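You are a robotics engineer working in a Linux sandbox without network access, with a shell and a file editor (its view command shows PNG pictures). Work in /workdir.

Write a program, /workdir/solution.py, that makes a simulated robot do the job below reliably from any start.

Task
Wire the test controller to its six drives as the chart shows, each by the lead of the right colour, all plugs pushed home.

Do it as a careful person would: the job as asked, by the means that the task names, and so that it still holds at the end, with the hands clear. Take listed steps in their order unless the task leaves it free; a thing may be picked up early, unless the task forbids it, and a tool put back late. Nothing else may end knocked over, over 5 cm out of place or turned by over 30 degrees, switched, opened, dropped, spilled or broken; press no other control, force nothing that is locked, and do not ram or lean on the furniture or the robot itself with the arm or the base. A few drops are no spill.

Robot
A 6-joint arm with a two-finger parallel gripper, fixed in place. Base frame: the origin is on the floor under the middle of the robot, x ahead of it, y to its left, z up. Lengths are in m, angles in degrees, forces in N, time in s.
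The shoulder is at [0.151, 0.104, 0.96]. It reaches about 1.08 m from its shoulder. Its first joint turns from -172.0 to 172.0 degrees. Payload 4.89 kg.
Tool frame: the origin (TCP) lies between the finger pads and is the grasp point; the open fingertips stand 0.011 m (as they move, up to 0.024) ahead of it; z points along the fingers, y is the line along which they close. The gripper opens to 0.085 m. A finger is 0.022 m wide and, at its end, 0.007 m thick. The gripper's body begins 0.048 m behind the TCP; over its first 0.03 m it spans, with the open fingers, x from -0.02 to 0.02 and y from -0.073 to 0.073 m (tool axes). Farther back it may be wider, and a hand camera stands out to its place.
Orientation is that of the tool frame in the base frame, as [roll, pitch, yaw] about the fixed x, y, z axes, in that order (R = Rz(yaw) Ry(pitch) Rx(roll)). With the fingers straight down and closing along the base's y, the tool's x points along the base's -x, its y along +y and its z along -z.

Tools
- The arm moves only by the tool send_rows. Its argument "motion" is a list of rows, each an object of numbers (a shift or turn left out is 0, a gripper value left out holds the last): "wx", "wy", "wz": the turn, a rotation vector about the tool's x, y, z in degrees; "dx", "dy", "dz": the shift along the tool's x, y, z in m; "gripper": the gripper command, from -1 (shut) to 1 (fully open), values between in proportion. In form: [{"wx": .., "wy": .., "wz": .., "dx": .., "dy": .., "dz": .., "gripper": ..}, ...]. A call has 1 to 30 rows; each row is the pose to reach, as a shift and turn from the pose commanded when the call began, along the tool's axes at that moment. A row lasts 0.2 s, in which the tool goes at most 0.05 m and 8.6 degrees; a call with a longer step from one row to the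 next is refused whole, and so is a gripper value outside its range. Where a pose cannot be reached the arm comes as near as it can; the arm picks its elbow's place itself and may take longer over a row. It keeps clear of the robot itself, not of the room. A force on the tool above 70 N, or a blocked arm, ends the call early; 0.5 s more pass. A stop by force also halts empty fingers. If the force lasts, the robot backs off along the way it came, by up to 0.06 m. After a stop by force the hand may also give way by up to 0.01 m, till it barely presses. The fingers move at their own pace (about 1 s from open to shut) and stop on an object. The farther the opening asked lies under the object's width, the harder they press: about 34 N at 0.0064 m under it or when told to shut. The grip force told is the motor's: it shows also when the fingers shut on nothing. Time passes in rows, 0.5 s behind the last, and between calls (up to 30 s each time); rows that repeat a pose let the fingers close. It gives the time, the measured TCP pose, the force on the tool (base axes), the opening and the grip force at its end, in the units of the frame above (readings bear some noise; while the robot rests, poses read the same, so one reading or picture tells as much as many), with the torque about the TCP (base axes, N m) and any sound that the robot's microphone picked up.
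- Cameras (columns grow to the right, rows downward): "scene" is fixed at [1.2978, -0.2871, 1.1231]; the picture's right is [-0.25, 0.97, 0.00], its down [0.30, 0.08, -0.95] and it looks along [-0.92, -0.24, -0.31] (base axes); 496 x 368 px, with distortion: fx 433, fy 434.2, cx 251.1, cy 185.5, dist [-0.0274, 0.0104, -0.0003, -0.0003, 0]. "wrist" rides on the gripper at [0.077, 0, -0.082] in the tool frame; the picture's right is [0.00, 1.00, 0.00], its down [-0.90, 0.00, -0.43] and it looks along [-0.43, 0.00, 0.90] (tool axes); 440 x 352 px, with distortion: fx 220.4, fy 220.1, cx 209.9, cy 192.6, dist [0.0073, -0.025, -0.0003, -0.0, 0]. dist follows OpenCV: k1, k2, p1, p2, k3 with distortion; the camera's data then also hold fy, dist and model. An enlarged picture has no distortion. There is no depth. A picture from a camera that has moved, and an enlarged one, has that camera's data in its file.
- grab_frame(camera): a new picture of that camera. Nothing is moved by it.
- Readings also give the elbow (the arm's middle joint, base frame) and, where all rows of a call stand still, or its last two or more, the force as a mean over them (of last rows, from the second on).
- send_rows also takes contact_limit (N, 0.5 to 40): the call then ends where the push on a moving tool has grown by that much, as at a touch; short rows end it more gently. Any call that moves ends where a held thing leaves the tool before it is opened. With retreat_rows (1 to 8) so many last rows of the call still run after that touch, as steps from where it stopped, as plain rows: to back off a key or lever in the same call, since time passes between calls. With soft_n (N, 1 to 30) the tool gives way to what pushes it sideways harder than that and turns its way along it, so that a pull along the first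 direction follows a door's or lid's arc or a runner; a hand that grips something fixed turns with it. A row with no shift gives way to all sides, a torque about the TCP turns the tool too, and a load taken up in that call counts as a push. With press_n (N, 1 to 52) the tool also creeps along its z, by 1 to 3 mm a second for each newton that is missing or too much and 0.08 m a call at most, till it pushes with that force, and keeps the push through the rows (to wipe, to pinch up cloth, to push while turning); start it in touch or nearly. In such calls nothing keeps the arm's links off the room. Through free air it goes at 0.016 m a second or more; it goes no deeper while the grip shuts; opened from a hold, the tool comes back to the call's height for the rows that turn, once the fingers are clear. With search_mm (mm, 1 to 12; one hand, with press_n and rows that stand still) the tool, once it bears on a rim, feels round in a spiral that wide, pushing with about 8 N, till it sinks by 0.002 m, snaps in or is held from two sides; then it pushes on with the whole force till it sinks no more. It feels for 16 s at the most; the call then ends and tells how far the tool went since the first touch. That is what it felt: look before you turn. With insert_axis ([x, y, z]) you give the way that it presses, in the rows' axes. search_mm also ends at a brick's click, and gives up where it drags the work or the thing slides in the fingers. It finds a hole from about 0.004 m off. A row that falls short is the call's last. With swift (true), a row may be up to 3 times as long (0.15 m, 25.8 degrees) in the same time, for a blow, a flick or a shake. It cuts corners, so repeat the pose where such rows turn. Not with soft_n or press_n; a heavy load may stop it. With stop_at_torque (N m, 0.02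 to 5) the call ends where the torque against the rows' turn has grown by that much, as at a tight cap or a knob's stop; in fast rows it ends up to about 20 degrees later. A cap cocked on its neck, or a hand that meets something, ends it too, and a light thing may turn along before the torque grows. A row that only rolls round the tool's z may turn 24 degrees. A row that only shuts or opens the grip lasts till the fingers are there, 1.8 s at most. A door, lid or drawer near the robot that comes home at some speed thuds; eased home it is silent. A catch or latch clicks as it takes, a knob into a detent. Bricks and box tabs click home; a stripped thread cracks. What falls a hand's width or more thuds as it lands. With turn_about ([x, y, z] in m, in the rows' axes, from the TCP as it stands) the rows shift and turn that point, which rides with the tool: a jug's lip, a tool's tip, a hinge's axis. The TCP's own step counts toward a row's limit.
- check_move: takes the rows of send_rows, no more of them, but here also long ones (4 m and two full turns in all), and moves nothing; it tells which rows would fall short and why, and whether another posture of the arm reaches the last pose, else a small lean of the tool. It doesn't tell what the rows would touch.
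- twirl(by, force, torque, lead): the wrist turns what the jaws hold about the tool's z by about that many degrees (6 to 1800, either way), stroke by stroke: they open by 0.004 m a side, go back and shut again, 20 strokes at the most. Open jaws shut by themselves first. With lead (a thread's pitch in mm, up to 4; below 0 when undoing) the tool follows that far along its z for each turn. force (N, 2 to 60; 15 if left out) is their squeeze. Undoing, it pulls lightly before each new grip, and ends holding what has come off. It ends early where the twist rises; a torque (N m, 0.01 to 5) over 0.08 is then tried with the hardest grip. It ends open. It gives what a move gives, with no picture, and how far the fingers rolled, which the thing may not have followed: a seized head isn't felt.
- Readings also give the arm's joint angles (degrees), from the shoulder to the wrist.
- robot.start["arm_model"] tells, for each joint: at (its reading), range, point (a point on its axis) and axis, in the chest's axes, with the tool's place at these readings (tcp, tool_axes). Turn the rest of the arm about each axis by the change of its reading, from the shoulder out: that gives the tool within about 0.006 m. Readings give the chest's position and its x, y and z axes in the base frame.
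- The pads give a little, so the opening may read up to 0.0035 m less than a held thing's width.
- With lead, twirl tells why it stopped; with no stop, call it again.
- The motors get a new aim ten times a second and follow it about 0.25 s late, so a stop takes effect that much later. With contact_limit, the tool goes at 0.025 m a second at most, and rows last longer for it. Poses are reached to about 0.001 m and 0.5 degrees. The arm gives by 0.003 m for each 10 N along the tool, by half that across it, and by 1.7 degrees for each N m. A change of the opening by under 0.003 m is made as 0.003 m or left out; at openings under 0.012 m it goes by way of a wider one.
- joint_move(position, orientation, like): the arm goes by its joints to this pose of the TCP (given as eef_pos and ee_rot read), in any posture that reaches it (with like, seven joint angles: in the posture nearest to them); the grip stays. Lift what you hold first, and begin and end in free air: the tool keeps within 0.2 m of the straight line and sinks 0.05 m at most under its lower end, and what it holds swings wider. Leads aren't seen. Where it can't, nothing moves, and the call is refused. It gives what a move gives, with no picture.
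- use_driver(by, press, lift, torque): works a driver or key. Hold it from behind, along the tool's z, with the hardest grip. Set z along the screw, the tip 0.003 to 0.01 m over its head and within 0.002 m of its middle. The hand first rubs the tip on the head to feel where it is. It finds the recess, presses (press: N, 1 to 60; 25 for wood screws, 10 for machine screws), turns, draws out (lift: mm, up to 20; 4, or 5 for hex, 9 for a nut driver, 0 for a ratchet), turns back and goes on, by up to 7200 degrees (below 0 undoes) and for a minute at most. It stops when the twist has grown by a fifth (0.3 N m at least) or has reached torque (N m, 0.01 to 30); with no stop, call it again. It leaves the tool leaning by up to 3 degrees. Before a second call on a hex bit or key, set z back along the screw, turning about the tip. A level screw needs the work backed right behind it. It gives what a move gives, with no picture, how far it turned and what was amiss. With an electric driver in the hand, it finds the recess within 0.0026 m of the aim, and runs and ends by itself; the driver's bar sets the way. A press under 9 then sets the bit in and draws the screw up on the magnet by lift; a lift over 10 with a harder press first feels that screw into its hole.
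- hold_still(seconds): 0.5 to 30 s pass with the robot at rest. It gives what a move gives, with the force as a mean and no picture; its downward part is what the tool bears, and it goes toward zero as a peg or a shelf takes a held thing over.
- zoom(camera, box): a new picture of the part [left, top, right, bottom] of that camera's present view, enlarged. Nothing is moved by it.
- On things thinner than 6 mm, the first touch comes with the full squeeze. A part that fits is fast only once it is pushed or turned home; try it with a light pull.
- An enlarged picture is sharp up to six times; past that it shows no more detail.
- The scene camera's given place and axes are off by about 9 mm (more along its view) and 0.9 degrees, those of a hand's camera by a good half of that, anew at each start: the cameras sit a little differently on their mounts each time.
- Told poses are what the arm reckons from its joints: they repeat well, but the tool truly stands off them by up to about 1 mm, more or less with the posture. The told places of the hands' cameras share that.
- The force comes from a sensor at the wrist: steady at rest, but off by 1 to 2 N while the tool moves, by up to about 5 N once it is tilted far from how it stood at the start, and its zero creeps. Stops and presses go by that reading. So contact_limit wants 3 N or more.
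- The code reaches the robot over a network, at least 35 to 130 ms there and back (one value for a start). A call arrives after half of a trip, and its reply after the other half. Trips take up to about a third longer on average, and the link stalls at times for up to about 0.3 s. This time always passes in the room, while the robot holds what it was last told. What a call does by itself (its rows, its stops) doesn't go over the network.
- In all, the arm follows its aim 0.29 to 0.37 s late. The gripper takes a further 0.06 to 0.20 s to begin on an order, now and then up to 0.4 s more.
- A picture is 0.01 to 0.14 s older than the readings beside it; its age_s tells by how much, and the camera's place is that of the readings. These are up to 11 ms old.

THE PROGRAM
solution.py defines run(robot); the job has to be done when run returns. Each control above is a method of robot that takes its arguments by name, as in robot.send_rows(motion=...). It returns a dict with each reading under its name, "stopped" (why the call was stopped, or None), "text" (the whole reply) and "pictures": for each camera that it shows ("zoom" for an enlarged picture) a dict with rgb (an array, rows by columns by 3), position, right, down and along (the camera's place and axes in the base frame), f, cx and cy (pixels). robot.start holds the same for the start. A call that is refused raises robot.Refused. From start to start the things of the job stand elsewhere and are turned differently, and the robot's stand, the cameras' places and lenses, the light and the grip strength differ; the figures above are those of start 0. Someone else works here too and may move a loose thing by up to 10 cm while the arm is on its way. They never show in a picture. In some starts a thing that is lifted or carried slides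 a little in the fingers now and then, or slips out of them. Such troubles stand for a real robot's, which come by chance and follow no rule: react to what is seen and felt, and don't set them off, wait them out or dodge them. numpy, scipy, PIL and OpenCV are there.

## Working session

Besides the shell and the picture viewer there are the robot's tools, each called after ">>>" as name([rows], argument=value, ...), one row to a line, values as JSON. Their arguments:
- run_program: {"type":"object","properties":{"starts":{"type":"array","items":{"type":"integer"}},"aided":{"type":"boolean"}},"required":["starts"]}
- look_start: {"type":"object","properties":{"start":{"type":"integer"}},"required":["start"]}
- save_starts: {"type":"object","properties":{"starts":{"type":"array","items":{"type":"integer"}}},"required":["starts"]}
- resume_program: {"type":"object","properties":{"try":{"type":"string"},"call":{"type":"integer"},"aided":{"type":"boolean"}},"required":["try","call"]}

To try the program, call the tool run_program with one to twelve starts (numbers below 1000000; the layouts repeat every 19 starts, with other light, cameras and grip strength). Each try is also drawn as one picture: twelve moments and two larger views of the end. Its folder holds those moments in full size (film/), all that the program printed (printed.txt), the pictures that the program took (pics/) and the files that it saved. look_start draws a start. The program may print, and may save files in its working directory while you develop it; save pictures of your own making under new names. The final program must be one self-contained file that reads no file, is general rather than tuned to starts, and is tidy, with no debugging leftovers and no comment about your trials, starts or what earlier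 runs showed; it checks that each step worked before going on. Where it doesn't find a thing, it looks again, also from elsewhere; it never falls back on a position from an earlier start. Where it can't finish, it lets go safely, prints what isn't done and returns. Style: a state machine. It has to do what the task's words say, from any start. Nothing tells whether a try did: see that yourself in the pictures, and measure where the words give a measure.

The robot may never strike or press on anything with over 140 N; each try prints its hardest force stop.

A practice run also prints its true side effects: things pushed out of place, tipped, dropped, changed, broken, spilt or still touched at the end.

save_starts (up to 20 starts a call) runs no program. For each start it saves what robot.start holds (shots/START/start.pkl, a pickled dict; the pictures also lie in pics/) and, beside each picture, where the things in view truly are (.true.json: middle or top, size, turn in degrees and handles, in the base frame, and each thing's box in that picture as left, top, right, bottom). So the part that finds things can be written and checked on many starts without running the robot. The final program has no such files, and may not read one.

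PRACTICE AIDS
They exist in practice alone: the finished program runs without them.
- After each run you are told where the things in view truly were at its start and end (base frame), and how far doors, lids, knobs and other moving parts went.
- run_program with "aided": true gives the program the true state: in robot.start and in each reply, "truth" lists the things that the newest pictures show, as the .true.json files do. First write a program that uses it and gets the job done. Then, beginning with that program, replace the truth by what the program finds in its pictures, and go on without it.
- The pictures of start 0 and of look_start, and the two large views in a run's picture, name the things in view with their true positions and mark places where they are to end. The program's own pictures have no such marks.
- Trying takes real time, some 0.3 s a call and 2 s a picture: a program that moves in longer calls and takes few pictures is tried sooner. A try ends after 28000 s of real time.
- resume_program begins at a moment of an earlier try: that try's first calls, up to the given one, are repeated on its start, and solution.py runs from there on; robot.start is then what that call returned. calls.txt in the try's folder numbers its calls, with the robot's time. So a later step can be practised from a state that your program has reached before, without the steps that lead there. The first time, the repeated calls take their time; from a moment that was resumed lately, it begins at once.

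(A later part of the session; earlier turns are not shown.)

```bash
cd /workdir; cat src/b_row.py src/b_text.py
```

```text
# ------------------------------------------------------------------- controller and sockets

def busy_point(scene):
    """Roughly where the scene camera sees the reds and purples of the leads and the chart."""
    hsv = cv2.cvtColor(cv2.GaussianBlur(scene.rgb, (0, 0), 0.8), cv2.COLOR_RGB2HSV)
    vivid = (hsv[..., 1] > 110) & (hsv[..., 2] > 90) & ((hsv[..., 0] < 7) | (hsv[..., 0] > 125))
    pixels = np.argwhere(vivid)[:, ::-1]
    pixels = np.vstack([pixels, scene.centre])
    pixels = pixels[scene.rays(pixels)[:, 2] < -0.05]
    if not len(pixels):
        return None
    points = scene.on_plane(pixels, UP * (USUAL_BENCH_HEIGHT + 0.02), UP)
    points = points[np.linalg.norm(points[:, :2], axis=1) < 1.15]
    return np.median(points, axis=0) if len(points) else None


def controller_guesses(view, robot_place):
    """Rows that the blue stripes in a look from above suggest, the likeliest first."""
    step, top = 0.003, USUAL_BENCH_HEIGHT + BOX_HEIGHT
    middle = view.on_plane(view.centre, UP * top, UP)
    grid = patch(middle, level(0), level(90), 0.6, 0.6, step)
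    rgb, seen = view.sample(grid)
    rgb = rgb.astype(np.float32) + 10
    blueness = np.log(rgb[..., 2] / rgb[..., 0]) * (rgb[..., 2] > 90) * seen
    ridge = cv2.morphologyEx(cv2.morphologyEx(blueness, cv2.MORPH_CLOSE, disc(2)), cv2.MORPH_TOPHAT, disc(12))
    light = grey(rgb)
    guesses = []
    for threshold in (0.15, 0.25, 0.4, 0.55):
        labels, count = ndimage.label(cv2.morphologyEx(np.uint8(ridge > threshold), cv2.MORPH_OPEN, disc(2)))
        for index in range(1, count + 1):
            cells = np.argwhere(labels == index)
            if len(cells) < 200:
                continue
            centre = cells.mean(axis=0)
            spread, directions = np.linalg.eigh(np.cov(cells.T))
            width, length = np.sqrt(12 * spread) * step
            if not (0.18 < length < 0.38 and 0.015 < width < 0.06):
                continue
            stripe = grid[tuple(cells.T)].mean(axis=0)
            inward = directions[:, 0] * np.sign(directions[::-1, 0] @ (stripe - robot_place)[:2])
            lettering = np.clip(np.round(cells - inward * 0.04 / step).astype(int), 0, len(light) - 1)
            if np.median(light[tuple(lettering.T)]) < np.median(light[tuple(cells.T)]):
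                continue
            heading = heading_of(inward[::-1])
            origin = stripe - 0.07 * level(heading) - BOX_HEIGHT * UP
            guesses.append((abs(length - 0.275) + abs(width - 0.035), Row(origin, heading)))
    return [row for _, row in sorted(guesses, key=lambda guess: guess[0])]


def socket_scores(view, centre, row, half_width, half_height, step):
    """How well a dark hole in a light rim fits at each point of a piece of the sockets' plane."""
    reach = round(RIM_RADIUS / step) + 1
    radius = np.hypot(*np.mgrid[-reach:reach + 1, -reach:reach + 1]) * step
    rim = np.clip((radius - HOLE_RADIUS) / step + 0.5, 0, 1).astype(np.float32)
    used = np.float32(radius <= RIM_RADIUS)
    grid = patch(centre, row.left, -UP, half_width + reach * step, half_height + reach * step, step)
    rgb, seen = view.sample(grid)
    light = np.sqrt(grey(rgb) + 4)
    template = (rim - np.average(rim, weights=used)) * used
    mean = cv2.filter2D(light, -1, used / used.sum())
    variance = np.maximum(cv2.filter2D(light * light, -1, used / used.sum()) - mean * mean, 0.02)
    scores = cv2.filter2D(light, -1, template) / np.sqrt(variance * used.sum() * (template ** 2).sum())
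    scores *= cv2.erode(np.uint8(seen), disc(reach))
    return scores[reach:-reach, reach:-reach], grid[reach:-reach, reach:-reach]


def find_socket(view, guess, row, window=0.007):
    """The socket near `guess`, on the plane through it that is parallel to the row, or None."""
    step = 0.0002
    scores, grid = socket_scores(view, guess, row, window, window, step)
    i, j = np.unravel_index(scores.argmax(), scores.shape)
    if scores[i, j] < 0.55 or min(i, j) == 0 or max(i, j) == len(scores) - 1:
        return None

    def vertex(before, peak, after):
        return 0.5 * (before - after) / min(before - 2 * peak + after, -1e-9)

    return grid[i, j] + step * (vertex(*scores[i, j - 1:j + 2]) * row.left - vertex(*scores[i - 1:i + 2, j]) * UP)


def socket_peaks(view, centre, row, half_width, half_height):
    scores, grid = socket_scores(view, centre, row, half_width, half_height, 0.0005)
    peaks = (scores == ndimage.maximum_filter(scores, 31)) & (scores > 0.6)
    return grid[peaks], scores[peaks]


def find_ports(view, row):
    """Pixels of the six evenly spaced ports, from left to right, or None."""
    points, scores = socket_peaks(view, row.point(0, 0, PORT_HEIGHT), row, 0.3, 0.04)
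    best, best_score = None, 0.0
    for first in points:
        for last in points:
            if 4 * PORT_PITCH < (first - last) @ row.left < 6 * PORT_PITCH:
                misses = np.linalg.norm(np.linspace(first, last, 6)[:, None] - points, axis=2)
                nearest = misses.argmin(axis=1)
                if misses.min(axis=1).max() < 0.006 and scores[nearest].sum() > best_score:
                    best, best_score = points[nearest], scores[nearest].sum()
    return None if best is None else view.project(best)


def fit_row(sightings, row):
    """The row and the camera's correction that best explain (view, port, pixel) sightings."""
    def unpack(values):
        return Row(row.origin + values[:3], row.heading + np.degrees(values[3])), values[4:]

    def misses(values):
        trial, fix = unpack(values)
        errors = [fix[:3] / 0.005 * 0.25, fix[3:] / 0.009 * 0.25]
        for view, ports, pixels in sightings:
            view.correct(fix)
            points = trial.point(0, 0, PORT_HEIGHT) + PORT_OFFSETS[ports, None] * trial.left
            errors.append(((view.project(points) - pixels) * 220.0 / view.focal).ravel())
        return np.concatenate(errors)

    result = least_squares(misses, np.zeros(10), loss="soft_l1", f_scale=0.5, x_scale=0.01)
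    error = float(np.sqrt(np.mean(misses(result.x)[6:] ** 2)))
    return (*unpack(result.x), error)


# ------------------------------------------------------------- the chart and the drives' names

CHART_HUES = {"red": 0, "orange": 25, "yellow": 50, "green": 130, "purple": 275}


def word_shape(light):
    """Light lettering on a dark ground, cut out and scaled so that like words have a high dot product."""
    ground, peak = np.percentile(light, [30, 98])
    ink = np.clip((light - ground) / max(peak - ground, 1), 0, 1)
    labels, _ = ndimage.label(ink > 0.5)
    rim = np.r_[labels[0], labels[-1], labels[:, 0], labels[:, -1]]
    letters = (labels > 0) & ~np.isin(labels, rim) & (np.bincount(labels.ravel())[labels] > 10)
    if not letters.any():
        return np.zeros(16 * 80)
    left, top, width, height = cv2.boundingRect(np.uint8(letters))
    word = cv2.resize(np.float32(ink[top:top + height, left:left + width]), (80, 16), interpolation=cv2.INTER_AREA)
    word = cv2.GaussianBlur(word, (0, 0), 1.2)
    return unit((word - word.mean()).ravel() + 1e-9)


def find_drives(view, row, side):
    """The sockets on one side of the controller, each with the name that is printed under it."""
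    guesses, _ = socket_peaks(view, row.point(side * 0.3, 0, PORT_HEIGHT), row, 0.145, 0.004)
    places = [place for place in (find_socket(view, guess, row, 0.003) for guess in guesses) if place is not None]
    drives = []
    for place in sorted(places, key=lambda place: -place @ row.left):
        left = row.local(place)[0]
        name, _ = view.sample(patch(row.point(left, 0, 0.0148), -row.left, -UP, 0.029, 0.0085, 0.0003))
        drives.append((row.point(left, 0, PORT_HEIGHT), word_shape(grey(name))))
    return drives


def chart_labels(rgb):
    """The corners of the chart's six dark labels, from the top down, or None."""
    brightest = cv2.GaussianBlur(rgb.max(axis=2), (0, 0), 0.7).astype(np.float32)
    paper = cv2.dilate(cv2.medianBlur(np.uint8(brightest), 7), disc(20))
    for share in (0.5, 0.42, 0.58, 0.35):
        dark = ndimage.binary_fill_holes(brightest < share * paper)
        solid = cv2.morphologyEx(np.uint8(dark), cv2.MORPH_OPEN, np.ones((9, 9), np.uint8))
        boxes = []
        for contour in cv2.findContours(solid, cv2.RETR_LIST, cv2.CHAIN_APPROX_NONE)[0]:
            points = contour[:, 0].astype(np.float32)
            corners = points[[(points @ way).argmax() for way in ((-1, -1), (1, -1), (1, 1), (-1, 1))]]
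            width, height = np.linalg.norm(corners[1] - corners[0]), np.linalg.norm(corners[3] - corners[0])
            if height > 8 and 2.2 < width / height < 6 and cv2.contourArea(corners) > 0.85 * cv2.contourArea(contour):
                boxes.append(corners)
        for box in boxes:
            width = np.linalg.norm(box[1] - box[0])
            column = sorted((other for other in boxes if np.all(np.abs(other - box)[:, 0] < 0.5 * width)),
                            key=lambda other: other[0, 1])
            steps = np.diff([other[:, 1].mean() for other in column])
            if len(column) == 6 and steps.max() < 1.5 * steps.min():
                return column
    return None


def read_chart(view):
    """For ports A to F: the colour of the chart's line and the name at its end; None if it can't be read."""
    rgb = np.ascontiguousarray(view.rgb[::-1, ::-1])
    labels = chart_labels(rgb)
    if labels is None:
        return None
    names, misfits = [], []
    for corners in labels:
        flatten = cv2.getPerspectiveTransform(corners, np.float32([(160, 0), (320, 0), (320, 48), (160, 48)]))
        line = cv2.warpPerspective(rgb, flatten, (320, 48), borderMode=cv2.BORDER_REPLICATE)
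        names.append(word_shape(grey(line[2:-2, 162:-2])))
        paper = np.percentile(line[:, 60:150].reshape(-1, 3), 85, axis=0)
        tints = np.float32(np.median(line[12:36, 90:150], axis=1) / paper)
        hues, saturations, _ = cv2.cvtColor(tints[None], cv2.COLOR_RGB2HSV)[0].T
        vivid = np.argsort(saturations)[-4]
        misfits.append([abs(wrap(hues[vivid] - CHART_HUES[colour])) / 25 + 10 * max(0.3 - saturations[vivid], 0)
                        if colour in CHART_HUES else 4 * saturations[vivid] for colour in COLOURS])
    lines, colours = linear_sum_assignment(misfits)
    if np.array(misfits)[lines, colours].max() > 1.3:
        return None
    return [COLOURS[index] for index in colours], names


def match_names(chart_names, drive_names):
    """For each of the chart's names, the drive that bears it; None if they don't match clearly."""
    likeness = np.array(chart_names) @ np.array(drive_names).T
    lines, drives = linear_sum_assignment(-likeness)
    clear = (likeness.argmax(axis=1) == drives) & (likeness[lines, drives] > 0.5)
    return drives if clear.sum() >= len(lines) - 1 else None
```

```bash
cd /workdir; cat src/c_plug.py
```

```text
# ----------------------------------------------------------------------------------- colours

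# Hue range and least saturation of each lead, once the bench's own colour is divided out.
HUES = {"red": (-14, 10.5, 0.46), "orange": (10.5, 29, 0.48), "yellow": (29, 62, 0.46),
        "green": (85, 178, 0.27), "purple": (255, 330, 0.3)}
COLOURS = (*HUES, "white")


def ramp(values, middle, width):
    return np.clip((values - middle) / width + 0.5, 0, 1).astype(np.float32)


def bench_colour(rgb, otherwise):
    pixels = rgb[::3, ::3].reshape(-1, 3).astype(np.float32)
    red, green, blue = pixels.T
    bluish = (blue > 1.08 * red) & (blue > 0.97 * green) & (green > 1.03 * red) & (blue > 70) & (blue < 1.6 * red)
    return np.median(pixels[bluish], axis=0) if bluish.mean() > 0.02 else otherwise


def colour_maps(rgb, bench):
    """For each lead's colour and for the bare bench, how much each pixel looks like it (0 to 1)."""
    relative = cv2.GaussianBlur(rgb.astype(np.float32), (0, 0), 0.5) / np.float32(bench_colour(rgb, bench))
    hue, saturation, value = cv2.split(cv2.cvtColor(relative, cv2.COLOR_RGB2HSV))
    hue = (hue + 25) % 360 - 25
    maps = {name: ramp(saturation, least, 0.18) * ramp(value, 0.3, 0.2) * ((hue > low) & (hue <= high))
            for name, (low, high, least) in HUES.items()}
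    neutral = ramp(relative[..., 0] / np.maximum(relative[..., 2], 0.01), 1.1, 0.08) * ramp(-saturation, -0.4, 0.08)
    maps["white"] = neutral * ramp(relative[..., 1], 1.05, 0.35) * (hue < 70)
    _, saturation, value = cv2.split(cv2.cvtColor(cv2.GaussianBlur(relative, (0, 0), 1.2), cv2.COLOR_RGB2HSV))
    maps["bare"] = np.float32((saturation < 0.13) & (value > 0.55))
    return maps


# ------------------------------------------------------------------------------------- plugs

# A plug's corners from the cord to the tip: distance along its axis from the barrel's middle, radius.
PLUG_PROFILE = 0.001 * np.array([(-22, 2), (-22, 3.4), (-12, 5.1), (-12, 6.6), (-10.6, 8), (10.6, 8), (12, 7),
                                 (12.6, 8), (19.2, 8), (20, 7.2), (20, 4.5), (31, 4.5), (32, 3.5), (32, 0)])
PLUG_REAR, BARREL_REAR, BARREL_FRONT, PLUG_SHOULDER, PLUG_TIP = -0.022, -0.012, 0.012, 0.020, 0.032
PLUG_RINGS = PLUG_PROFILE[[4, 7]]
PLUG_RADIUS = 0.008
CORD_RADIUS = 0.002
CORD_LENGTH = 0.35


@dataclass
class Plug:
    colour: str
    centre: np.ndarray      # the middle of the barrel
    axis: np.ndarray        # toward the tip
    score: float = 0.0

    def along(self, distance):
        return self.centre + distance * self.axis


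def plug_radius(along):
    return np.interp(along, PLUG_PROFILE[:, 0] + 1e-7 * np.arange(len(PLUG_PROFILE)), PLUG_PROFILE[:, 1],
                     left=CORD_RADIUS, right=0.0)


def plug_outline(centre, axis, eye):
    """Points of a plug's outline as seen from `eye`, and their outward normals."""
    eye_along = (eye - centre) @ axis
    toward = eye - centre - eye_along * axis
    distance = np.linalg.norm(toward)
    toward = toward / distance
    side = np.cross(axis, toward)
    edges = np.diff(PLUG_PROFILE, axis=0)
    tilts = np.arctan2(-edges[:, 1], edges[:, 0])
    samples = []
    for (start, radius), (length, growth), tilt in zip(PLUG_PROFILE, edges, tilts):
        if length > 0.004:
            share = np.linspace(0.08, 0.92, round(length / 0.0015))
            along, radii = start + share * length, radius + share * growth
            cosine = np.clip((radii - np.tan(tilt) * (eye_along - along)) / distance, -1, 1)
            samples.append(np.column_stack([along, radii, np.arccos(cosine), np.full(len(share), tilt)]))
    for (along, radius), before, after in zip(PLUG_PROFILE[1:], tilts, tilts[1:]):
        count = round(np.pi * radius / 0.001)
        angles = (np.arange(count) + 0.5) * np.pi / count
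        tilt = np.arctan((radius - distance * np.cos(angles)) / (eye_along - along + 1e-9))
        corner = np.column_stack([np.full(count, along), np.full(count, radius), angles, tilt])
        samples.append(corner[(tilt >= before) & (tilt <= after)])
    samples = np.vstack(samples)
    along, radius, angle, tilt = np.vstack([samples, samples * [1, 1, -1, 1]]).T[..., None]
    outward = np.cos(angle) * toward + np.sin(angle) * side
    points = centre + along * axis + radius * outward
    normals = np.cos(tilt) * outward + np.sin(tilt) * axis
    sight = points[:, None] - centre + unit(eye - points)[:, None] * np.arange(0.001, 0.02, 0.001)[:, None]
    depth = sight @ axis
    hidden = np.linalg.norm(sight - depth[..., None] * axis, axis=-1) < plug_radius(depth) - 0.00015
    visible = ~hidden.any(axis=1)
    return points[visible], normals[visible]


def held_outline(centre, axis, eye):
    """The outline of a plug between the pads: they hide its flanks, but its rings show from so near."""
    points, normals = plug_outline(centre, axis, eye)
    side = unit(np.cross(axis, eye - centre))
    angles = np.radians(np.arange(-50, 51, 7))[:, None]
    arc = np.cos(angles) * np.cross(side, axis) + np.sin(angles) * side
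    for along, radius in PLUG_RINGS:
        ring = centre + along * axis + radius * arc
        points = np.vstack([points, ring])
        normals = np.vstack([normals, unit(np.cross(np.cross(axis, arc), eye - ring))])
    shown = np.abs((points - centre) @ side) < 0.0068
    return points[shown], normals[shown]


def find_edges(view, points, normals, reach):
    """How far along its normal each outline point finds an edge in the picture, and how clear it is."""
    pixel = np.linalg.norm(points.mean(axis=0) - view.place) / view.focal[0]
    step = pixel / 2
    offsets = np.arange(-round(reach / step) - 3, round(reach / step) + 4) * step
    tangents = np.cross(normals, unit(points - view.place))
    lines = points[:, None] + offsets[:, None] * normals[:, None]
    image = np.sqrt(view.rgb.astype(np.float32) + 20)
    colours = np.mean([view.sample(lines + shift * pixel * tangents[:, None], image)[0] for shift in (-1, 0, 1)], 0)
    slope = np.linalg.norm(ndimage.gaussian_filter1d(colours, 1.6, axis=1, order=1), axis=-1)
    weighted = slope * np.exp(-0.5 * (offsets / (0.8 * reach)) ** 2)
    weighted[:, 1:-1] *= (slope[:, 1:-1] >= slope[:, :-2]) & (slope[:, 1:-1] >= slope[:, 2:])
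    best = weighted[:, 2:-2].argmax(axis=1) + 2
    before, peak, after = (slope[np.arange(len(points)), best + k] for k in (-1, 0, 1))
    found = offsets[best] + step * np.clip(0.5 * (before - after) / np.minimum(before - 2 * peak + after, -1e-9), -1, 1)
    clear = np.clip(weighted[np.arange(len(points)), best] / 0.3, 0, 1)
    return found, clear * view.inside(view.project(points), 3)


def fit_plug(views, plug, frame, spread, reaches=(0.003, 0.002, 0.0012, 0.0008, 0.0006), outline=plug_outline):
    """Refine a plug on the edges in `views`; its score becomes the share of its outline that fits.

    `spread` tells how far the pose may be off: three shifts and three turns along the columns of `frame`.
    """
    change = np.zeros(6)
    centre, axis = plug.centre, plug.axis
    for reach in reaches:
        slopes, misses, clears = [], [], []
        for view in views:
            points, normals = outline(centre, axis, view.place)
            found, clear = find_edges(view, points, normals, reach)
            slopes.append(np.hstack([normals @ frame, np.cross(points - centre, normals) @ frame]))
            misses.append(found)
            clears.append(clear)
        slopes, misses, clears = np.vstack(slopes), np.concatenate(misses), np.concatenate(clears)
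        step, left, tolerance = np.zeros(6), misses, max(0.4 * reach, 0.0002)
        for _ in range(6):
            weights = clears / (1 + (left / tolerance) ** 2) ** 2 / (3 * tolerance) ** 2
            normal = slopes.T @ (slopes * weights[:, None]) + np.diag(1 / spread ** 2)
            step = np.linalg.solve(normal, slopes.T @ (weights * misses) - change / spread ** 2)
            left = misses - slopes @ step
        change += step
        centre, axis = centre + frame @ step[:3], turn(frame @ step[3:]) @ axis
    return Plug(plug.colour, centre, axis, float(np.mean((np.abs(left) < 0.0004) * (clears > 0.3))))


def fit_lying_plug(view, plug):
    """Refine a plug that was spotted; if it fits badly, it is also sought a little turned and shifted."""
    frame, spread = hand_axes(heading_of(plug.axis)), np.array([0.004, 0.004, 0.003, 0.01, 0.1, 0.15])
    fits = []
    for shift, angle in product((0, -0.003, 0.003), (0, -0.14, 0.14)):
        fits.append(fit_plug([view], Plug(plug.colour, plug.along(shift), turn(angle * UP) @ plug.axis), frame, spread))
        if fits[-1].score > 0.75:
            break
    return max(fits, key=lambda fit: fit.score)


def right_way_round(view, bench, plug):
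    """A white plug's two ends look much alike: the rear is the brighter one and has the cord."""
    white, brightness = colour_maps(view.rgb, bench)["white"], grey(view.rgb) + 1
    middle, side = plug.along((BARREL_REAR + PLUG_SHOULDER) / 2), unit(np.cross(UP, plug.axis))

    def like_rear(way):
        fan = np.array([turn(angle * UP) @ way for angle in np.radians(np.arange(-30, 31, 5))])
        cords = middle + 0.027 * way + fan[:, None] * np.arange(0.004, 0.018, 0.001)[:, None]
        bands = [patch(middle + along * way, way, side, 0.003, half_width, 0.0005)
                 for along, half_width in ((0.012, 0.006), (0.021, 0.003))]
        return (view.sample(cords, white)[0].mean(axis=1).max()
                + sum(np.log(view.sample(band, brightness)[0].mean()) for band in bands))

    if like_rear(-plug.axis) > like_rear(plug.axis):
        return plug
    return fit_lying_plug(view, Plug(plug.colour, 2 * middle - plug.centre, -plug.axis))


def fit_held_plug(view, expected, hand):
    """The plug between the fingers; it is sought farther afield if it isn't as expected."""
    spread = np.array([0.004, 0.0015, 0.004, 0.01, 0.2, 0.015])

    def fit(along=0.0, aside=0.0, down=0.0, pitch=0.0):
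        centre = expected.along(along) + hand @ [0, aside, down]
        start = Plug(expected.colour, centre, turn(pitch * hand[:, 1]) @ expected.axis)
        return fit_plug([view], start, hand, spread, outline=held_outline)

    best = fit()
    shifts = [(0, aside, 0, 0) for aside in (-0.0015, 0.0015, -0.003, 0.003)]
    for shift in (*shifts, *product((0, -0.005, 0.005, -0.01, 0.01), [0], (0, -0.005, 0.005), (0, -0.25, 0.25))):
        if best.score > 0.8:
            break
        found = fit(*shift)
        if found.score > max(best.score + 0.05, 0.72) and found.axis @ expected.axis > np.cos(0.4):
            best = found
    return best


def colour_share(view, maps, plug):
    """How much of a plug's barrel shows its colour."""
    points = patch(plug.centre, plug.axis, unit(np.cross(UP, plug.axis)), 0.008, 0.004, 0.001)
    return float(np.mean(np.prod(view.sample(points, maps[plug.colour]), axis=0)))


def seated_outline(centre, axis, eye):
    """The outline of a plug whose pin is in a socket."""
    points, normals = plug_outline(centre, axis, eye)
    shown = (points - centre) @ axis < PLUG_SHOULDER - 0.001
    return points[shown], normals[shown]


def fit_seated_plug(view, bench, home):
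    """The plug that sits in a socket, at `home` or standing out from it; None if there is none of its colour."""
    frame, spread = hand_axes(heading_of(home.axis)), np.array([0.004, 0.002, 0.0005, 0.01, 0.02, 0.03])
    fits = [fit_plug([view], Plug(home.colour, home.along(-out), home.axis), frame, spread, outline=seated_outline)
            for out in (0.0, 0.0025, 0.005, 0.0075, 0.01)]
    best = max(fits, key=lambda fit: fit.score)
    print("  seated", home.colour, round(1000 * (home.centre - best.centre) @ home.axis, 1), round(best.score, 2), round(colour_share(view, colour_maps(view.rgb, bench), best), 2))  # DEV
    return best if best.score > 0.4 and colour_share(view, colour_maps(view.rgb, bench), best) > 0.3 else None


def plug_pattern(colour, heading, step):
    """Weights that sum a colour map to about 1 over a plug that lies along `heading`, and less elsewhere."""
    reach = round(0.04 / step)
    rows, columns = np.mgrid[-reach:reach + 1, -reach:reach + 1] * step
    along = columns * np.cos(heading) + rows * np.sin(heading)
    aside = np.abs(rows * np.cos(heading) - columns * np.sin(heading))

    def part(rear, front, inner, outer):
        mask = ramp(along, rear, step) * ramp(-along, -front, step) * ramp(-aside, -outer, step)
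        mask = mask * ramp(aside, inner, step) if inner else mask
        return mask / mask.sum()

    pattern = (0.7 * part(-0.011, 0.011, 0, 0.007) + 0.2 * part(-0.021, -0.013, 0, 0.0035)
               + 0.1 * part(-0.028, -0.023, 0, 0.0018)
               - 0.5 * part(-0.012, 0.016, 0.0105, 0.0135) - 0.25 * part(-0.026, -0.016, 0.0065, 0.0105))
    if colour == "white":
        return pattern - 0.15 * part(0.034, 0.039, 0, 0.004)
    return pattern - 0.4 * part(0.015, 0.03, 0, 0.005)


def spot_plugs(colour, image, grid, step, least=0.45):
    """Plugs lying flat in a colour map that is laid out on the level `grid`, the clearest first."""
    thick = cv2.blur(image, (round(0.011 / step) | 1,) * 2)
    seeds = np.argwhere((thick > 0.55) & (thick == ndimage.maximum_filter(thick, round(0.012 / step) | 1)))
    across, down = unit(grid[0, 1] - grid[0, 0]), unit(grid[1, 0] - grid[0, 0])
    headings = np.radians(np.arange(0, 360, 10))
    patterns = [plug_pattern(colour, heading, step) for heading in headings]
    slack = round(0.012 / step)
    pad = len(patterns[0]) // 2 + slack
    padded = np.pad(image, pad)
    plugs, tried = [], []
    for seed in seeds:
        if any(np.linalg.norm(seed - other) * step < 0.008 for other in tried) or len(tried) > 40:
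            continue
        tried.append(seed)
        window = padded[seed[0]:seed[0] + 2 * pad + 1, seed[1]:seed[1] + 2 * pad + 1]
        scores = np.array([cv2.matchTemplate(window, pattern, cv2.TM_CCORR) for pattern in patterns])
        k, i, j = np.unravel_index(scores.argmax(), scores.shape)
        centre = grid[tuple(seed)] + step * ((j - slack) * across + (i - slack) * down)
        axis = np.cos(headings[k]) * across + np.sin(headings[k]) * down
        plugs.append(Plug(colour, centre, axis, float(scores.max())))
    kept = []
    for plug in sorted(plugs, key=lambda plug: -plug.score):
        if plug.score > least and all(np.linalg.norm(plug.centre - other.centre) > 0.0145 for other in kept):
            kept.append(plug)
    return kept
```

```bash
cd /workdir; cat src/d_bench.py src/e_plan.py
```

```text
# ------------------------------------------------------------------------ the bench's top

TRACE_STEP = 0.006


@dataclass
class Socket:
    name: str
    place: np.ndarray
    colour: str = ""            # of the lead that belongs in it
    filled: bool = False
    stands_out: float = 0.0     # how far its plug was last seen to stand out
    seen_home: bool = False
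    redone: int = 0

    def seated_plug(self, row):
        return Plug(self.colour, self.place - PLUG_SHOULDER * row.inward, row.inward)


def near_plug(points, plug, margin, eye=None):
    """Which of the points lie over a plug, as seen from `eye` or from straight above."""
    ends = np.array([plug.along(PLUG_REAR), plug.along(PLUG_TIP)])
    if eye is not None:
        ends = eye + (ends - eye) * ((points[..., 2].mean() - eye[2]) / (ends[:, 2:] - eye[2]))
    length = np.linalg.norm((ends[1] - ends[0])[:2])
    direction = (ends[1] - ends[0])[:2] / length
    offsets = (points - ends[0])[..., :2]
    along = PLUG_REAR + (offsets @ direction) * (PLUG_TIP - PLUG_REAR) / length
    aside = np.abs(offsets @ [-direction[1], direction[0]])
    radius = np.maximum(plug_radius(along - margin), plug_radius(along + margin))
    return (along > PLUG_REAR - margin) & (along < PLUG_TIP + margin) & (aside < radius + margin)


class BenchMap:
    """Colour maps of a piece of the bench, laid out on a level grid at the height of a lying plug."""

    def __init__(self, views, grid, step, row, seated, bench):
        self.views, self.grid, self.step, self.row = views, grid, step, row
        self.maps = {kind: np.zeros(grid.shape[:2], np.float32) for kind in (*COLOURS, "bare")}
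        self.view_maps = []
        best = np.zeros(grid.shape[:2])
        in_front = row.local(grid)[..., 1] > 0.004
        for view in views:
            maps = colour_maps(view.rgb, bench)
            self.view_maps.append(maps)
            pixels = view.project(grid)
            margin = np.minimum(pixels, np.array(view.rgb.shape[1::-1]) - 1 - pixels).min(axis=-1)
            use = in_front & (margin > best)
            best = np.where(use, margin, best)
            shown = np.ones(grid.shape[:2], bool)
            for plug in seated:
                shown &= ~near_plug(grid, plug, 0.003, view.place)
            for kind, image in self.maps.items():
                image[use] = (view.sample(grid, maps[kind])[0] * shown)[use]
        self.seen = best > 0

    def plugs(self, colour, least=0.6):
        """What looks like a plug of a colour, the likeliest first; beyond the row's ends it is less likely."""
        plugs = spot_plugs(colour, self.maps[colour], self.grid, self.step, least)
        for plug in plugs:
            plug.score -= 0.3 * (abs(self.row.local(plug.centre)[0]) > 0.45)
        return sorted((plug for plug in plugs if plug.score > least), key=lambda plug: -plug.score)

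    def at(self, points, image):
        """Values of an image on the grid at points of the bench."""
        across, down = self.grid[0, 1] - self.grid[0, 0], self.grid[1, 0] - self.grid[0, 0]
        offsets = np.asarray(points) - self.grid[0, 0]
        cells = np.array([offsets @ down, offsets @ across]) / self.step ** 2
        return ndimage.map_coordinates(np.float32(image), cells, order=1)

    def edge_distance(self):
        """How far each cell lies inside the rim of the bench's top."""
        bare = cv2.morphologyEx(np.uint8(self.maps["bare"] > 0.5), cv2.MORPH_OPEN, disc(round(0.008 / self.step)))
        labels, _ = ndimage.label(cv2.dilate(bare, disc(round(0.012 / self.step))))
        top = np.zeros_like(bare)
        if bare.any():
            main = np.uint8(labels == np.bincount(labels[bare > 0]).argmax()) * bare
            cv2.fillConvexPoly(top, cv2.convexHull(cv2.findNonZero(main)), 1)
        return ndimage.distance_transform_edt(np.pad(top, 1))[1:-1, 1:-1] * self.step

    def lead_mask(self, colour, loose):
        """The cells that show a lead, without the metal of other plugs, which may look white."""
        mask = (self.maps[colour] > 0.5) & (np.abs(self.row.local(self.grid)[..., 0]) < 0.45)
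        for plug in loose:
            if colour == "white" != plug.colour:
                mask &= ~near_plug(self.grid, plug, 0.003)
        labels, _ = ndimage.label(mask)
        return mask & (np.bincount(labels.ravel())[labels] * self.step ** 2 > 80e-6)

    def room(self, colour, loose):
        """How far each cell lies from anything but the lead of that colour."""
        own = cv2.dilate(np.uint8(self.lead_mask(colour, loose)), disc(round(0.007 / self.step))) > 0
        for plug in loose:
            if plug.colour == colour:
                own |= near_plug(self.grid, plug, 0.01)
        taken = cv2.morphologyEx(np.uint8((self.maps["bare"] < 0.5) & ~own), cv2.MORPH_OPEN, disc(2))
        return ndimage.distance_transform_edt(taken == 0) * self.step

    def crossings(self, loose):
        """The pairs of colours (lower, upper) of which the one lead passes under the other."""
        masks = {colour: self.lead_mask(colour, loose) for colour in COLOURS}
        gaps = {colour: (cv2.morphologyEx(np.uint8(mask), cv2.MORPH_CLOSE, disc(round(0.012 / self.step))) > 0) & ~mask
                for colour, mask in masks.items()}
        hidden = {(lower, upper): np.sum(gaps[lower] & masks[upper]) * self.step ** 2
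                  for lower, upper in permutations(COLOURS, 2)}
        return {(lower, upper) for (lower, upper), area in hidden.items() if area > 8e-6 + 2 * hidden[upper, lower]}

    def shows(self, plug):
        """How much of a plug's barrel shows its colour, in the view that shows it best."""
        return max(colour_share(view, maps, plug) for view, maps in zip(self.views, self.view_maps))

    def trace_cord(self, colour, start, heading, length):
        """Points along a cord from `start` on, one TRACE_STEP apart; it is followed under what crosses it."""
        image = cv2.GaussianBlur(self.maps[colour], (0, 0), 0.001 / self.step)
        points = [start]
        while len(points) * TRACE_STEP < length:
            for count, spread in ((1, 65), (2, 60), (3, 45), (4, 35), (5, 30)):
                bends = np.arange(-spread, spread + 1, 5)
                steps = TRACE_STEP * np.array([level(heading + bend) for bend in bends])
                found = self.at(points[-1] + count * steps, image)
                scores = found + 0.5 * self.at(points[-1] + (count + 0.7) * steps, image) - np.abs(bends) / 300
                if found[scores.argmax()] > 0.35:
                    break
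            else:
                break
            points += list(points[-1] + np.arange(1, count + 1)[:, None] * steps[scores.argmax()])
            heading += bends[scores.argmax()]
        return np.array(points)

    def curl(self, plug):
        """To which side of a plug its cord curls round: from -1 (to its right) to 1 (to its left)."""
        start = self.slide_along_sight(plug.along(PLUG_REAR), PLUG_RADIUS)
        steps = np.diff(self.trace_cord(plug.colour, start, heading_of(-plug.axis), 0.27), axis=0)
        headings = [heading_of(step) for step in (-plug.axis, *steps)]
        return float(np.clip(-np.sum(wrap(np.diff(headings))) / 120, -1, 1))

    def dangles(self, plug, loose, edges):
        """Whether a plug's cord goes over the bench's rim, and its other plug is nowhere on the bench."""
        cord = self.trace_cord(plug.colour, plug.along(PLUG_REAR), heading_of(-plug.axis), 0.3)
        rest = self.lead_mask(plug.colour, loose) & (edges > 0.005) & ~near_plug(self.grid, plug, 0.004)
        thickest = cv2.blur(np.float32(rest), (round(0.011 / self.step) | 1,) * 2).max()
        return self.at(cord, edges).min() < 0.003 and thickest < 0.75

    def passes_under(self, plug, colours, others):
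        """Whether a lead of one of these colours lies across a plug or across the cord behind it."""
        cord = self.trace_cord(plug.colour, plug.along(PLUG_REAR), heading_of(-plug.axis), 0.15)
        line = np.vstack([plug.along(BARREL_FRONT - 0.003), cord])
        points = np.vstack([line[:1], *(np.linspace(a, b, round(np.linalg.norm(b - a) / 0.001), endpoint=False)
                                        for a, b in zip(line, line[1:]))])
        hidden = self.at(points, self.maps[plug.colour]) < 0.4
        return any(np.sum(hidden & (self.at(points, self.lead_mask(colour, others)) > 0.6)) >= 3 for colour in colours)

    def slide_along_sight(self, point, height):
        """The place at another height over the bench that is seen in line with `point`."""
        view = min(self.views, key=lambda view: np.linalg.norm(view.project(point) - view.centre))
        return view.on_plane(view.project(point), self.row.point(0, 0, height), UP)


@dataclass
class Grasp:
    cost: float
    axes: np.ndarray
    opening: float
    entry: float            # where along the plug the fingers come down
    hold: float             # where along the plug they shut
    back_out: float         # how far to draw the plug back from under a cord before lifting it


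def hand_points(opening):
    """Points on the hand's outside, in the tool's axes."""
    half = opening / 2
    slices = [(FINGER_TIP, 0.011, half + 0.007), (0.012, 0.011, half + 0.013), (0.0, 0.011, half + 0.014),
              (-0.015, 0.012, half + 0.017), (-0.03, 0.014, half + 0.03), (-0.048, 0.02, 0.062),
              (-0.078, 0.022, 0.068), (-0.09, 0.04, 0.04), (-0.14, 0.04, 0.04)]
    points = [(x * depth, y * width, z) for z, depth, width in slices for x in (-1, 0, 1) for y in (-1, -0.6, 0.6, 1)]
    camera = [(0.077 + x, y, -0.082 + z) for x in (-0.02, 0.03) for y in (-0.025, 0.025) for z in (-0.02, 0.012)]
    return np.array(points + camera)


def hand_clearance(place, axes, opening, row, seated):
    """The least distance of the hand from the row of boxes and, seen from above, from seated plugs."""
    points = row.local(place + hand_points(opening) @ axes.T)
    left, out, up = points.T
    clearance = np.maximum.reduce([out, up - BOX_HEIGHT - 0.004, np.abs(left) - 0.415]).min()
    for plug in seated:
        aside = np.abs(left - row.local(plug.centre)[0]) - PLUG_RADIUS
        behind = out - (PLUG_SHOULDER - PLUG_REAR)
        clearance = min(clearance, np.maximum.reduce([aside, behind, up - PORT_HEIGHT - PLUG_RADIUS]).min())
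    return clearance


def grasp_place(point, axes, opening, row, floor=0.0015, deepest=0.0075):
    """The TCP's place with the fingertips round `point`, as deep as the bench allows."""
    corners = np.array([(x * FINGER_HALF_WIDTH, y * (opening / 2 + FINGER_THICKNESS), 0)
                        for x in (-1, 1) for y in (-1, 1)]) @ axes.T
    room = (point[2] + corners[:, 2].min() - row.origin[2] - floor) / -axes[2, 2]
    return point + (min(room, deepest) - FINGER_TIP) * axes[:, 2]


def grasp_axes(arm, plug, row, seated):
    """Ways to hold the hand over a plug within reach and clear of the boxes, with their cost."""
    heading = heading_of(plug.axis)
    slope = float(np.clip(np.degrees(np.arcsin(plug.axis[2])), -25, 25))
    slope = slope if abs(slope) > 8 else 0.0
    rolls = range(-24, 25, 6) if row.local(plug.centre)[2] > 0.02 else range(-12, 13, 6)
    leans = [(abs(pitch) * (1 if pitch > 0 else 3) + 2.5 * abs(roll) + 2 * abs(spin), spin, pitch, roll)
             for spin in (0, -9, 9) for pitch in (0, 6, 12, 18, 24, 30, -6, -12) for roll in rolls]
    for cost, spin, pitch, roll in sorted(leans):
        axes = hand_axes(heading + spin, slope + pitch, roll)
        place = grasp_place(plug.centre, axes, 0.024, row)
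        if hand_clearance(place, axes, 0.024, row, seated) > 0.002 and arm.reaches(place, axes) \
                and arm.reaches(place - 0.06 * axes[:, 2], axes):
            return axes, cost / 60
    return None, np.inf


def plan_grasp(arm, plug, bench_map, others, row, seated, failed_entries=()):
    """The least troublesome way to take a plug, or None.

    What lies over the plug or against it is swept aside: the open fingers come down farther off and slide along.
    """
    axes, lean_cost = grasp_axes(arm, plug, row, seated)
    if axes is None:
        return None
    step = 0.001
    ahead = level(heading_of(plug.axis))
    grid = patch(plug.centre, ahead, np.cross(UP, ahead), 0.07, 0.03, step)
    along, aside = np.meshgrid(np.arange(-70, 71) * step, np.abs(np.arange(-30, 31)) * step)
    radius = plug_radius(along)
    own = (aside < radius + 0.0025) & (along < PLUG_TIP + 0.003) | near_plug(grid, plug, 0.003)
    low, high = np.zeros(own.shape, bool), np.zeros(own.shape, bool)
    for colour in COLOURS:
        cord = bench_map.at(grid, bench_map.maps[colour]) > 0.5
        if colour == plug.colour:
            low |= cord & ~own
            continue
        on_top = cord & (aside < radius - 0.001) & (along > PLUG_REAR)
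        if colour == "white":
            cord = cv2.morphologyEx(np.uint8(cord), cv2.MORPH_OPEN, disc(1)) > 0
            on_top &= cord & (along < BARREL_FRONT - 0.002)
            cord &= ~own | on_top
        hanging = [np.linalg.norm((grid - other.along(PLUG_REAR))[..., :2], axis=-1) < 0.075
                   for other in seated if other.colour == colour]
        low |= cord
        high |= cord & (on_top.sum() > 12 or np.any(hanging, axis=0))
    solid = np.any([near_plug(grid, other, 0.0005) for other in others] + [np.zeros(own.shape, bool)], axis=0)
    covering = high & (aside < 0.012)
    grasps = []
    for opening in (0.027, 0.022):
        between = aside < opening / 2
        fingers = ~between & (aside < opening / 2 + 0.011)
        for hold in (0.0, -0.004, -0.008):
            for entry in hold + np.arange(-48, 57, 4) * step:
                landing = np.abs(along - entry) < 0.0125
                swept = (along > min(entry, hold) - 0.0125) & (along < max(entry, hold) + 0.0125)
                in_front = along[covering & (along > entry) & (along < PLUG_TIP + 0.004)]
                cost = (lean_cost + 0.2 * (opening < 0.025) + 50 * abs(hold) + 22 * abs(entry - hold)
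                        + min(np.sum(high & between & landing) / 12, 4) + np.sum(high & fingers & landing) / 200
                        + np.sum(low & (between | fingers) & swept) / 400
                        + min(np.sum(solid & (between | fingers) & landing) / 10, 5)
                        + min(np.sum(solid & (between | fingers) & swept) / 150, 1)
                        + sum(2 * (abs(entry - failed) < 0.015) for failed in failed_entries))
                back_out = PLUG_TIP + 0.008 - max(in_front.min(), hold + 0.011) if len(in_front) else 0.0
                grasps.append(Grasp(cost, axes, opening, entry, hold, back_out))
    for grasp in sorted(grasps, key=lambda grasp: grasp.cost):
        place = grasp_place(plug.along(grasp.entry), axes, grasp.opening, row)
        if hand_clearance(place, axes, grasp.opening, row, seated) > 0.002 and arm.reaches(place, axes):
            return grasp
    return None


# ---------------------------------------------------------------------- the order of the work

SET_ASIDE_OUT = 0.205       # this far from the row, a plug is clear of the cords that hang between sockets


def under_drape(plug, ends, row):
    """Whether a cord between the sockets `ends` comes to lie over a plug, or to shut it in."""
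    low, high = sorted(row.local(end.place)[0] for end in ends)
    left, out, _ = row.local([plug.along(PLUG_SHOULDER), plug.along(PLUG_REAR)]).T
    inset = np.minimum(high - left, left - low)
    return bool(np.any((inset > -0.03) & (out < np.clip(0.09 + 0.75 * inset, 0.09, 0.16))))


def order_costs(free_plugs, leads, crossings, row):
    """For each lead, the least trouble in wiring all of them if it goes first.

    It is trouble if an earlier lead covers a later one's plugs, or is pulled from under a later one.
    """
    covered = {(colour, other): np.array([under_drape(plug, leads[other], row) for plug in plugs], bool)
               for colour, plugs in free_plugs.items() for other in free_plugs}
    costs = {}
    for order in permutations(free_plugs):
        cost = 0.0
        for index, colour in enumerate(order):
            hidden = np.any([covered[colour, other] for other in order[:index]], axis=0)
            cost += 1.0 if np.all(hidden) else 0.25 * np.any(hidden)
            cost += 0.6 * any((colour, other) in crossings for other in order[index + 1:])
        costs[order[0]] = min(cost, costs.get(order[0], np.inf))
    return costs


def crowding(bench_map, room, edges, centres, axes):
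    """A cost for plugs that lie at `centres`: of being near other things or near the rim of the bench."""
    body = centres[:, None] + np.array([-0.04, -0.02, 0.0, 0.02, 0.035])[:, None] * axes[:, None]
    return (np.maximum(0.05 - bench_map.at(body, room).min(axis=1), 0) / 0.025) ** 2 / 2 \
        + (np.maximum(0.085 - bench_map.at(centres, edges), 0) / 0.015) ** 2 / 2


def spots_on_bench(arm, row):
    """Places for a plug in front of the row, without those where the arm would come near its mast."""
    spots = [row.point(left, out, PLUG_RADIUS)
             for out in np.arange(0.07, 0.231, 0.01) for left in np.arange(-0.42, 0.421, 0.01)]
    postures = [arm.solve(spot, hand_axes(row.heading)) for spot in spots]
    return np.array([spot for spot, joints in zip(spots, postures)
                     if joints is None or np.degrees(joints[0]) > MAST_ANGLE + 5])


def plan_landings(arm, ends, spots, bench_map, room, edges, row):
    """For each socket of a lead that may be filled first: a cost, the socket, and where the other plug is to lie."""
    left, out, _ = row.local(spots).T
    for first, second in permutations(ends):
        away = (spots - first.seated_plug(row).centre) * [1, 1, 0]
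        span = np.linalg.norm(away, axis=1)
        costs = (crowding(bench_map, room, edges, spots, unit(away)) + 8 * np.abs(0.33 - span) + 100 * (span > 0.34)
                 + 100 * (away @ (second.place - first.place) <= 0) + 15 * np.maximum(0.19 - out, 0)
                 + 15 * np.maximum(np.abs(left) - 0.28, 0))
        for index in np.argsort(costs)[:40:4]:
            joints = arm.solve(spots[index] + 0.02 * UP, hand_axes(heading_of(away[index])))
            awkward = 1.5 if joints is None else max(abs(np.degrees(joints[5])) - 140, 0) / 30
            yield costs[index] + awkward, first, spots[index]


def nearness_to_mates(places, origin, mates, row):
    """A cost for bringing a plug from `origin` to `places`: of coming near its lead's other plug, or past it."""
    return sum(50 * np.clip(0.045 - (places - mate.centre) @ row.left * np.sign((origin - mate.centre) @ row.left),
                            0, 0.06) for mate in mates)


def plan_resting_place(plug, wanted_out, anchor, mates, avoided, spots, bench_map, room, edges, row):
    """Where to lay a plug down about `wanted_out` from the row, within its cord's reach: the cost and the place."""
    left, out, _ = row.local(spots).T
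    costs = (crowding(bench_map, room, edges, spots, np.tile(row.inward, (len(spots), 1)))
             + 60 * np.abs(wanted_out - out) + 15 * np.abs(left - row.local(plug.along(-0.04))[0])
             + nearness_to_mates(spots, plug.centre, mates, row)
             + sum(3 * (np.linalg.norm(spots - place, axis=1) < 0.035) for place in avoided))
    if anchor is not None:
        costs += 100 * np.maximum(np.linalg.norm(spots - anchor, axis=1) - 0.3, 0)
    return costs.min(), spots[costs.argmin()]


def cord_to_plug(bench_map, colour, plug, anchor, loose, row):
    """Points along a lead's cord toward a plug that is hard to take, and how much lead is left at each.

    If the plug isn't seen, the cord is followed from its seated end, or else from its outermost bend.
    """
    if plug is not None:
        points = bench_map.trace_cord(colour, plug.along(PLUG_REAR), heading_of(-plug.axis), 0.2)
        return points[::-1], (np.arange(len(points)) * TRACE_STEP - PLUG_REAR)[::-1]
    if anchor is not None:
        start = bench_map.slide_along_sight(anchor, PLUG_RADIUS)
        heading, length = row.heading + 180, CORD_LENGTH
    else:
        cells = bench_map.grid[bench_map.lead_mask(colour, loose)]
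        if not len(cells):
            return np.zeros((0, 3)), np.zeros(0)
        start = cells[row.local(cells)[:, 1].argmax()]
        heading, length = row.heading + 90, CORD_LENGTH / 2
    points = bench_map.trace_cord(colour, start, heading, length)
    return points, length - np.arange(len(points)) * TRACE_STEP - PLUG_REAR


def plan_cord_grasp(arm, colour, points, tails, bench_map, edges, row, seated, failed_places):
    """Where and how to pinch a cord near its plug: an index into `points` and the hand's axes, or None."""
    options = []
    for index in range(2, len(points) - 2):
        point, ahead = points[index], unit(points[index + 2] - points[index - 2])
        if tails[index] < 0.045 or row.local(point)[1] < 0.03 or bench_map.at([point], edges)[0] < 0.012:
            continue
        under_hand = patch(point, ahead, np.cross(UP, ahead), 0.016, 0.022, 0.002)
        under_fingers = under_hand[np.abs(np.arange(-11, 12)) > 3].reshape(-1, 3)
        clutter = np.mean(bench_map.at(under_fingers, bench_map.maps[colour])) + 4 * sum(
            np.mean(bench_map.at(under_hand.reshape(-1, 3), bench_map.maps[other])) for other in COLOURS if other != colour)
        bend = np.linalg.norm(points[index + 2] + points[index - 2] - 2 * point) / TRACE_STEP
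        hanging = any(np.linalg.norm(point - plug.along(PLUG_REAR)) < 0.08 for plug in seated)
        tried = sum(np.linalg.norm((point - place)[:2]) < 0.02 for place in failed_places)
        options.append((8 * clutter + bend + 10 * abs(tails[index] - 0.065) + hanging + tried, index, ahead))
    best, least = None, np.inf
    for cost, index, ahead in sorted(options, key=lambda option: option[0]):
        point = bench_map.slide_along_sight(points[index], CORD_RADIUS)
        for sign in (1, -1) if cost < least else ():
            axes, lean_cost = grasp_axes(arm, Plug("", point, sign * ahead), row, seated)
            if cost + 3 * lean_cost < least:
                best, least = (index, axes), cost + 3 * lean_cost
    return best


def plan_drag(hold, tail, end, anchor, mates, spots, bench_map, room, edges, row):
    """Where to draw a cord that is held at `hold`, so that its plug trails from `end` to a free place."""
    back = end - spots
    distance = np.linalg.norm(back, axis=1)
    places = spots + back * np.minimum(tail / distance, 1)[:, None]
    costs = (crowding(bench_map, room, edges, places, unit(back)) + nearness_to_mates(places, end, mates, row)
             + 25 * np.abs(SET_ASIDE_OUT - row.local(places)[:, 1]) + 5 * np.linalg.norm(spots - hold, axis=1)
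             + 200 * np.maximum(0.05 - (distance - tail), 0))
    if anchor is not None:
        slack = max(CORD_LENGTH - tail - 0.01, np.linalg.norm(hold - anchor))
        costs += 1000 * np.maximum(np.linalg.norm(spots - anchor, axis=1) - slack, 0)
    return spots[costs.argmin()]
```

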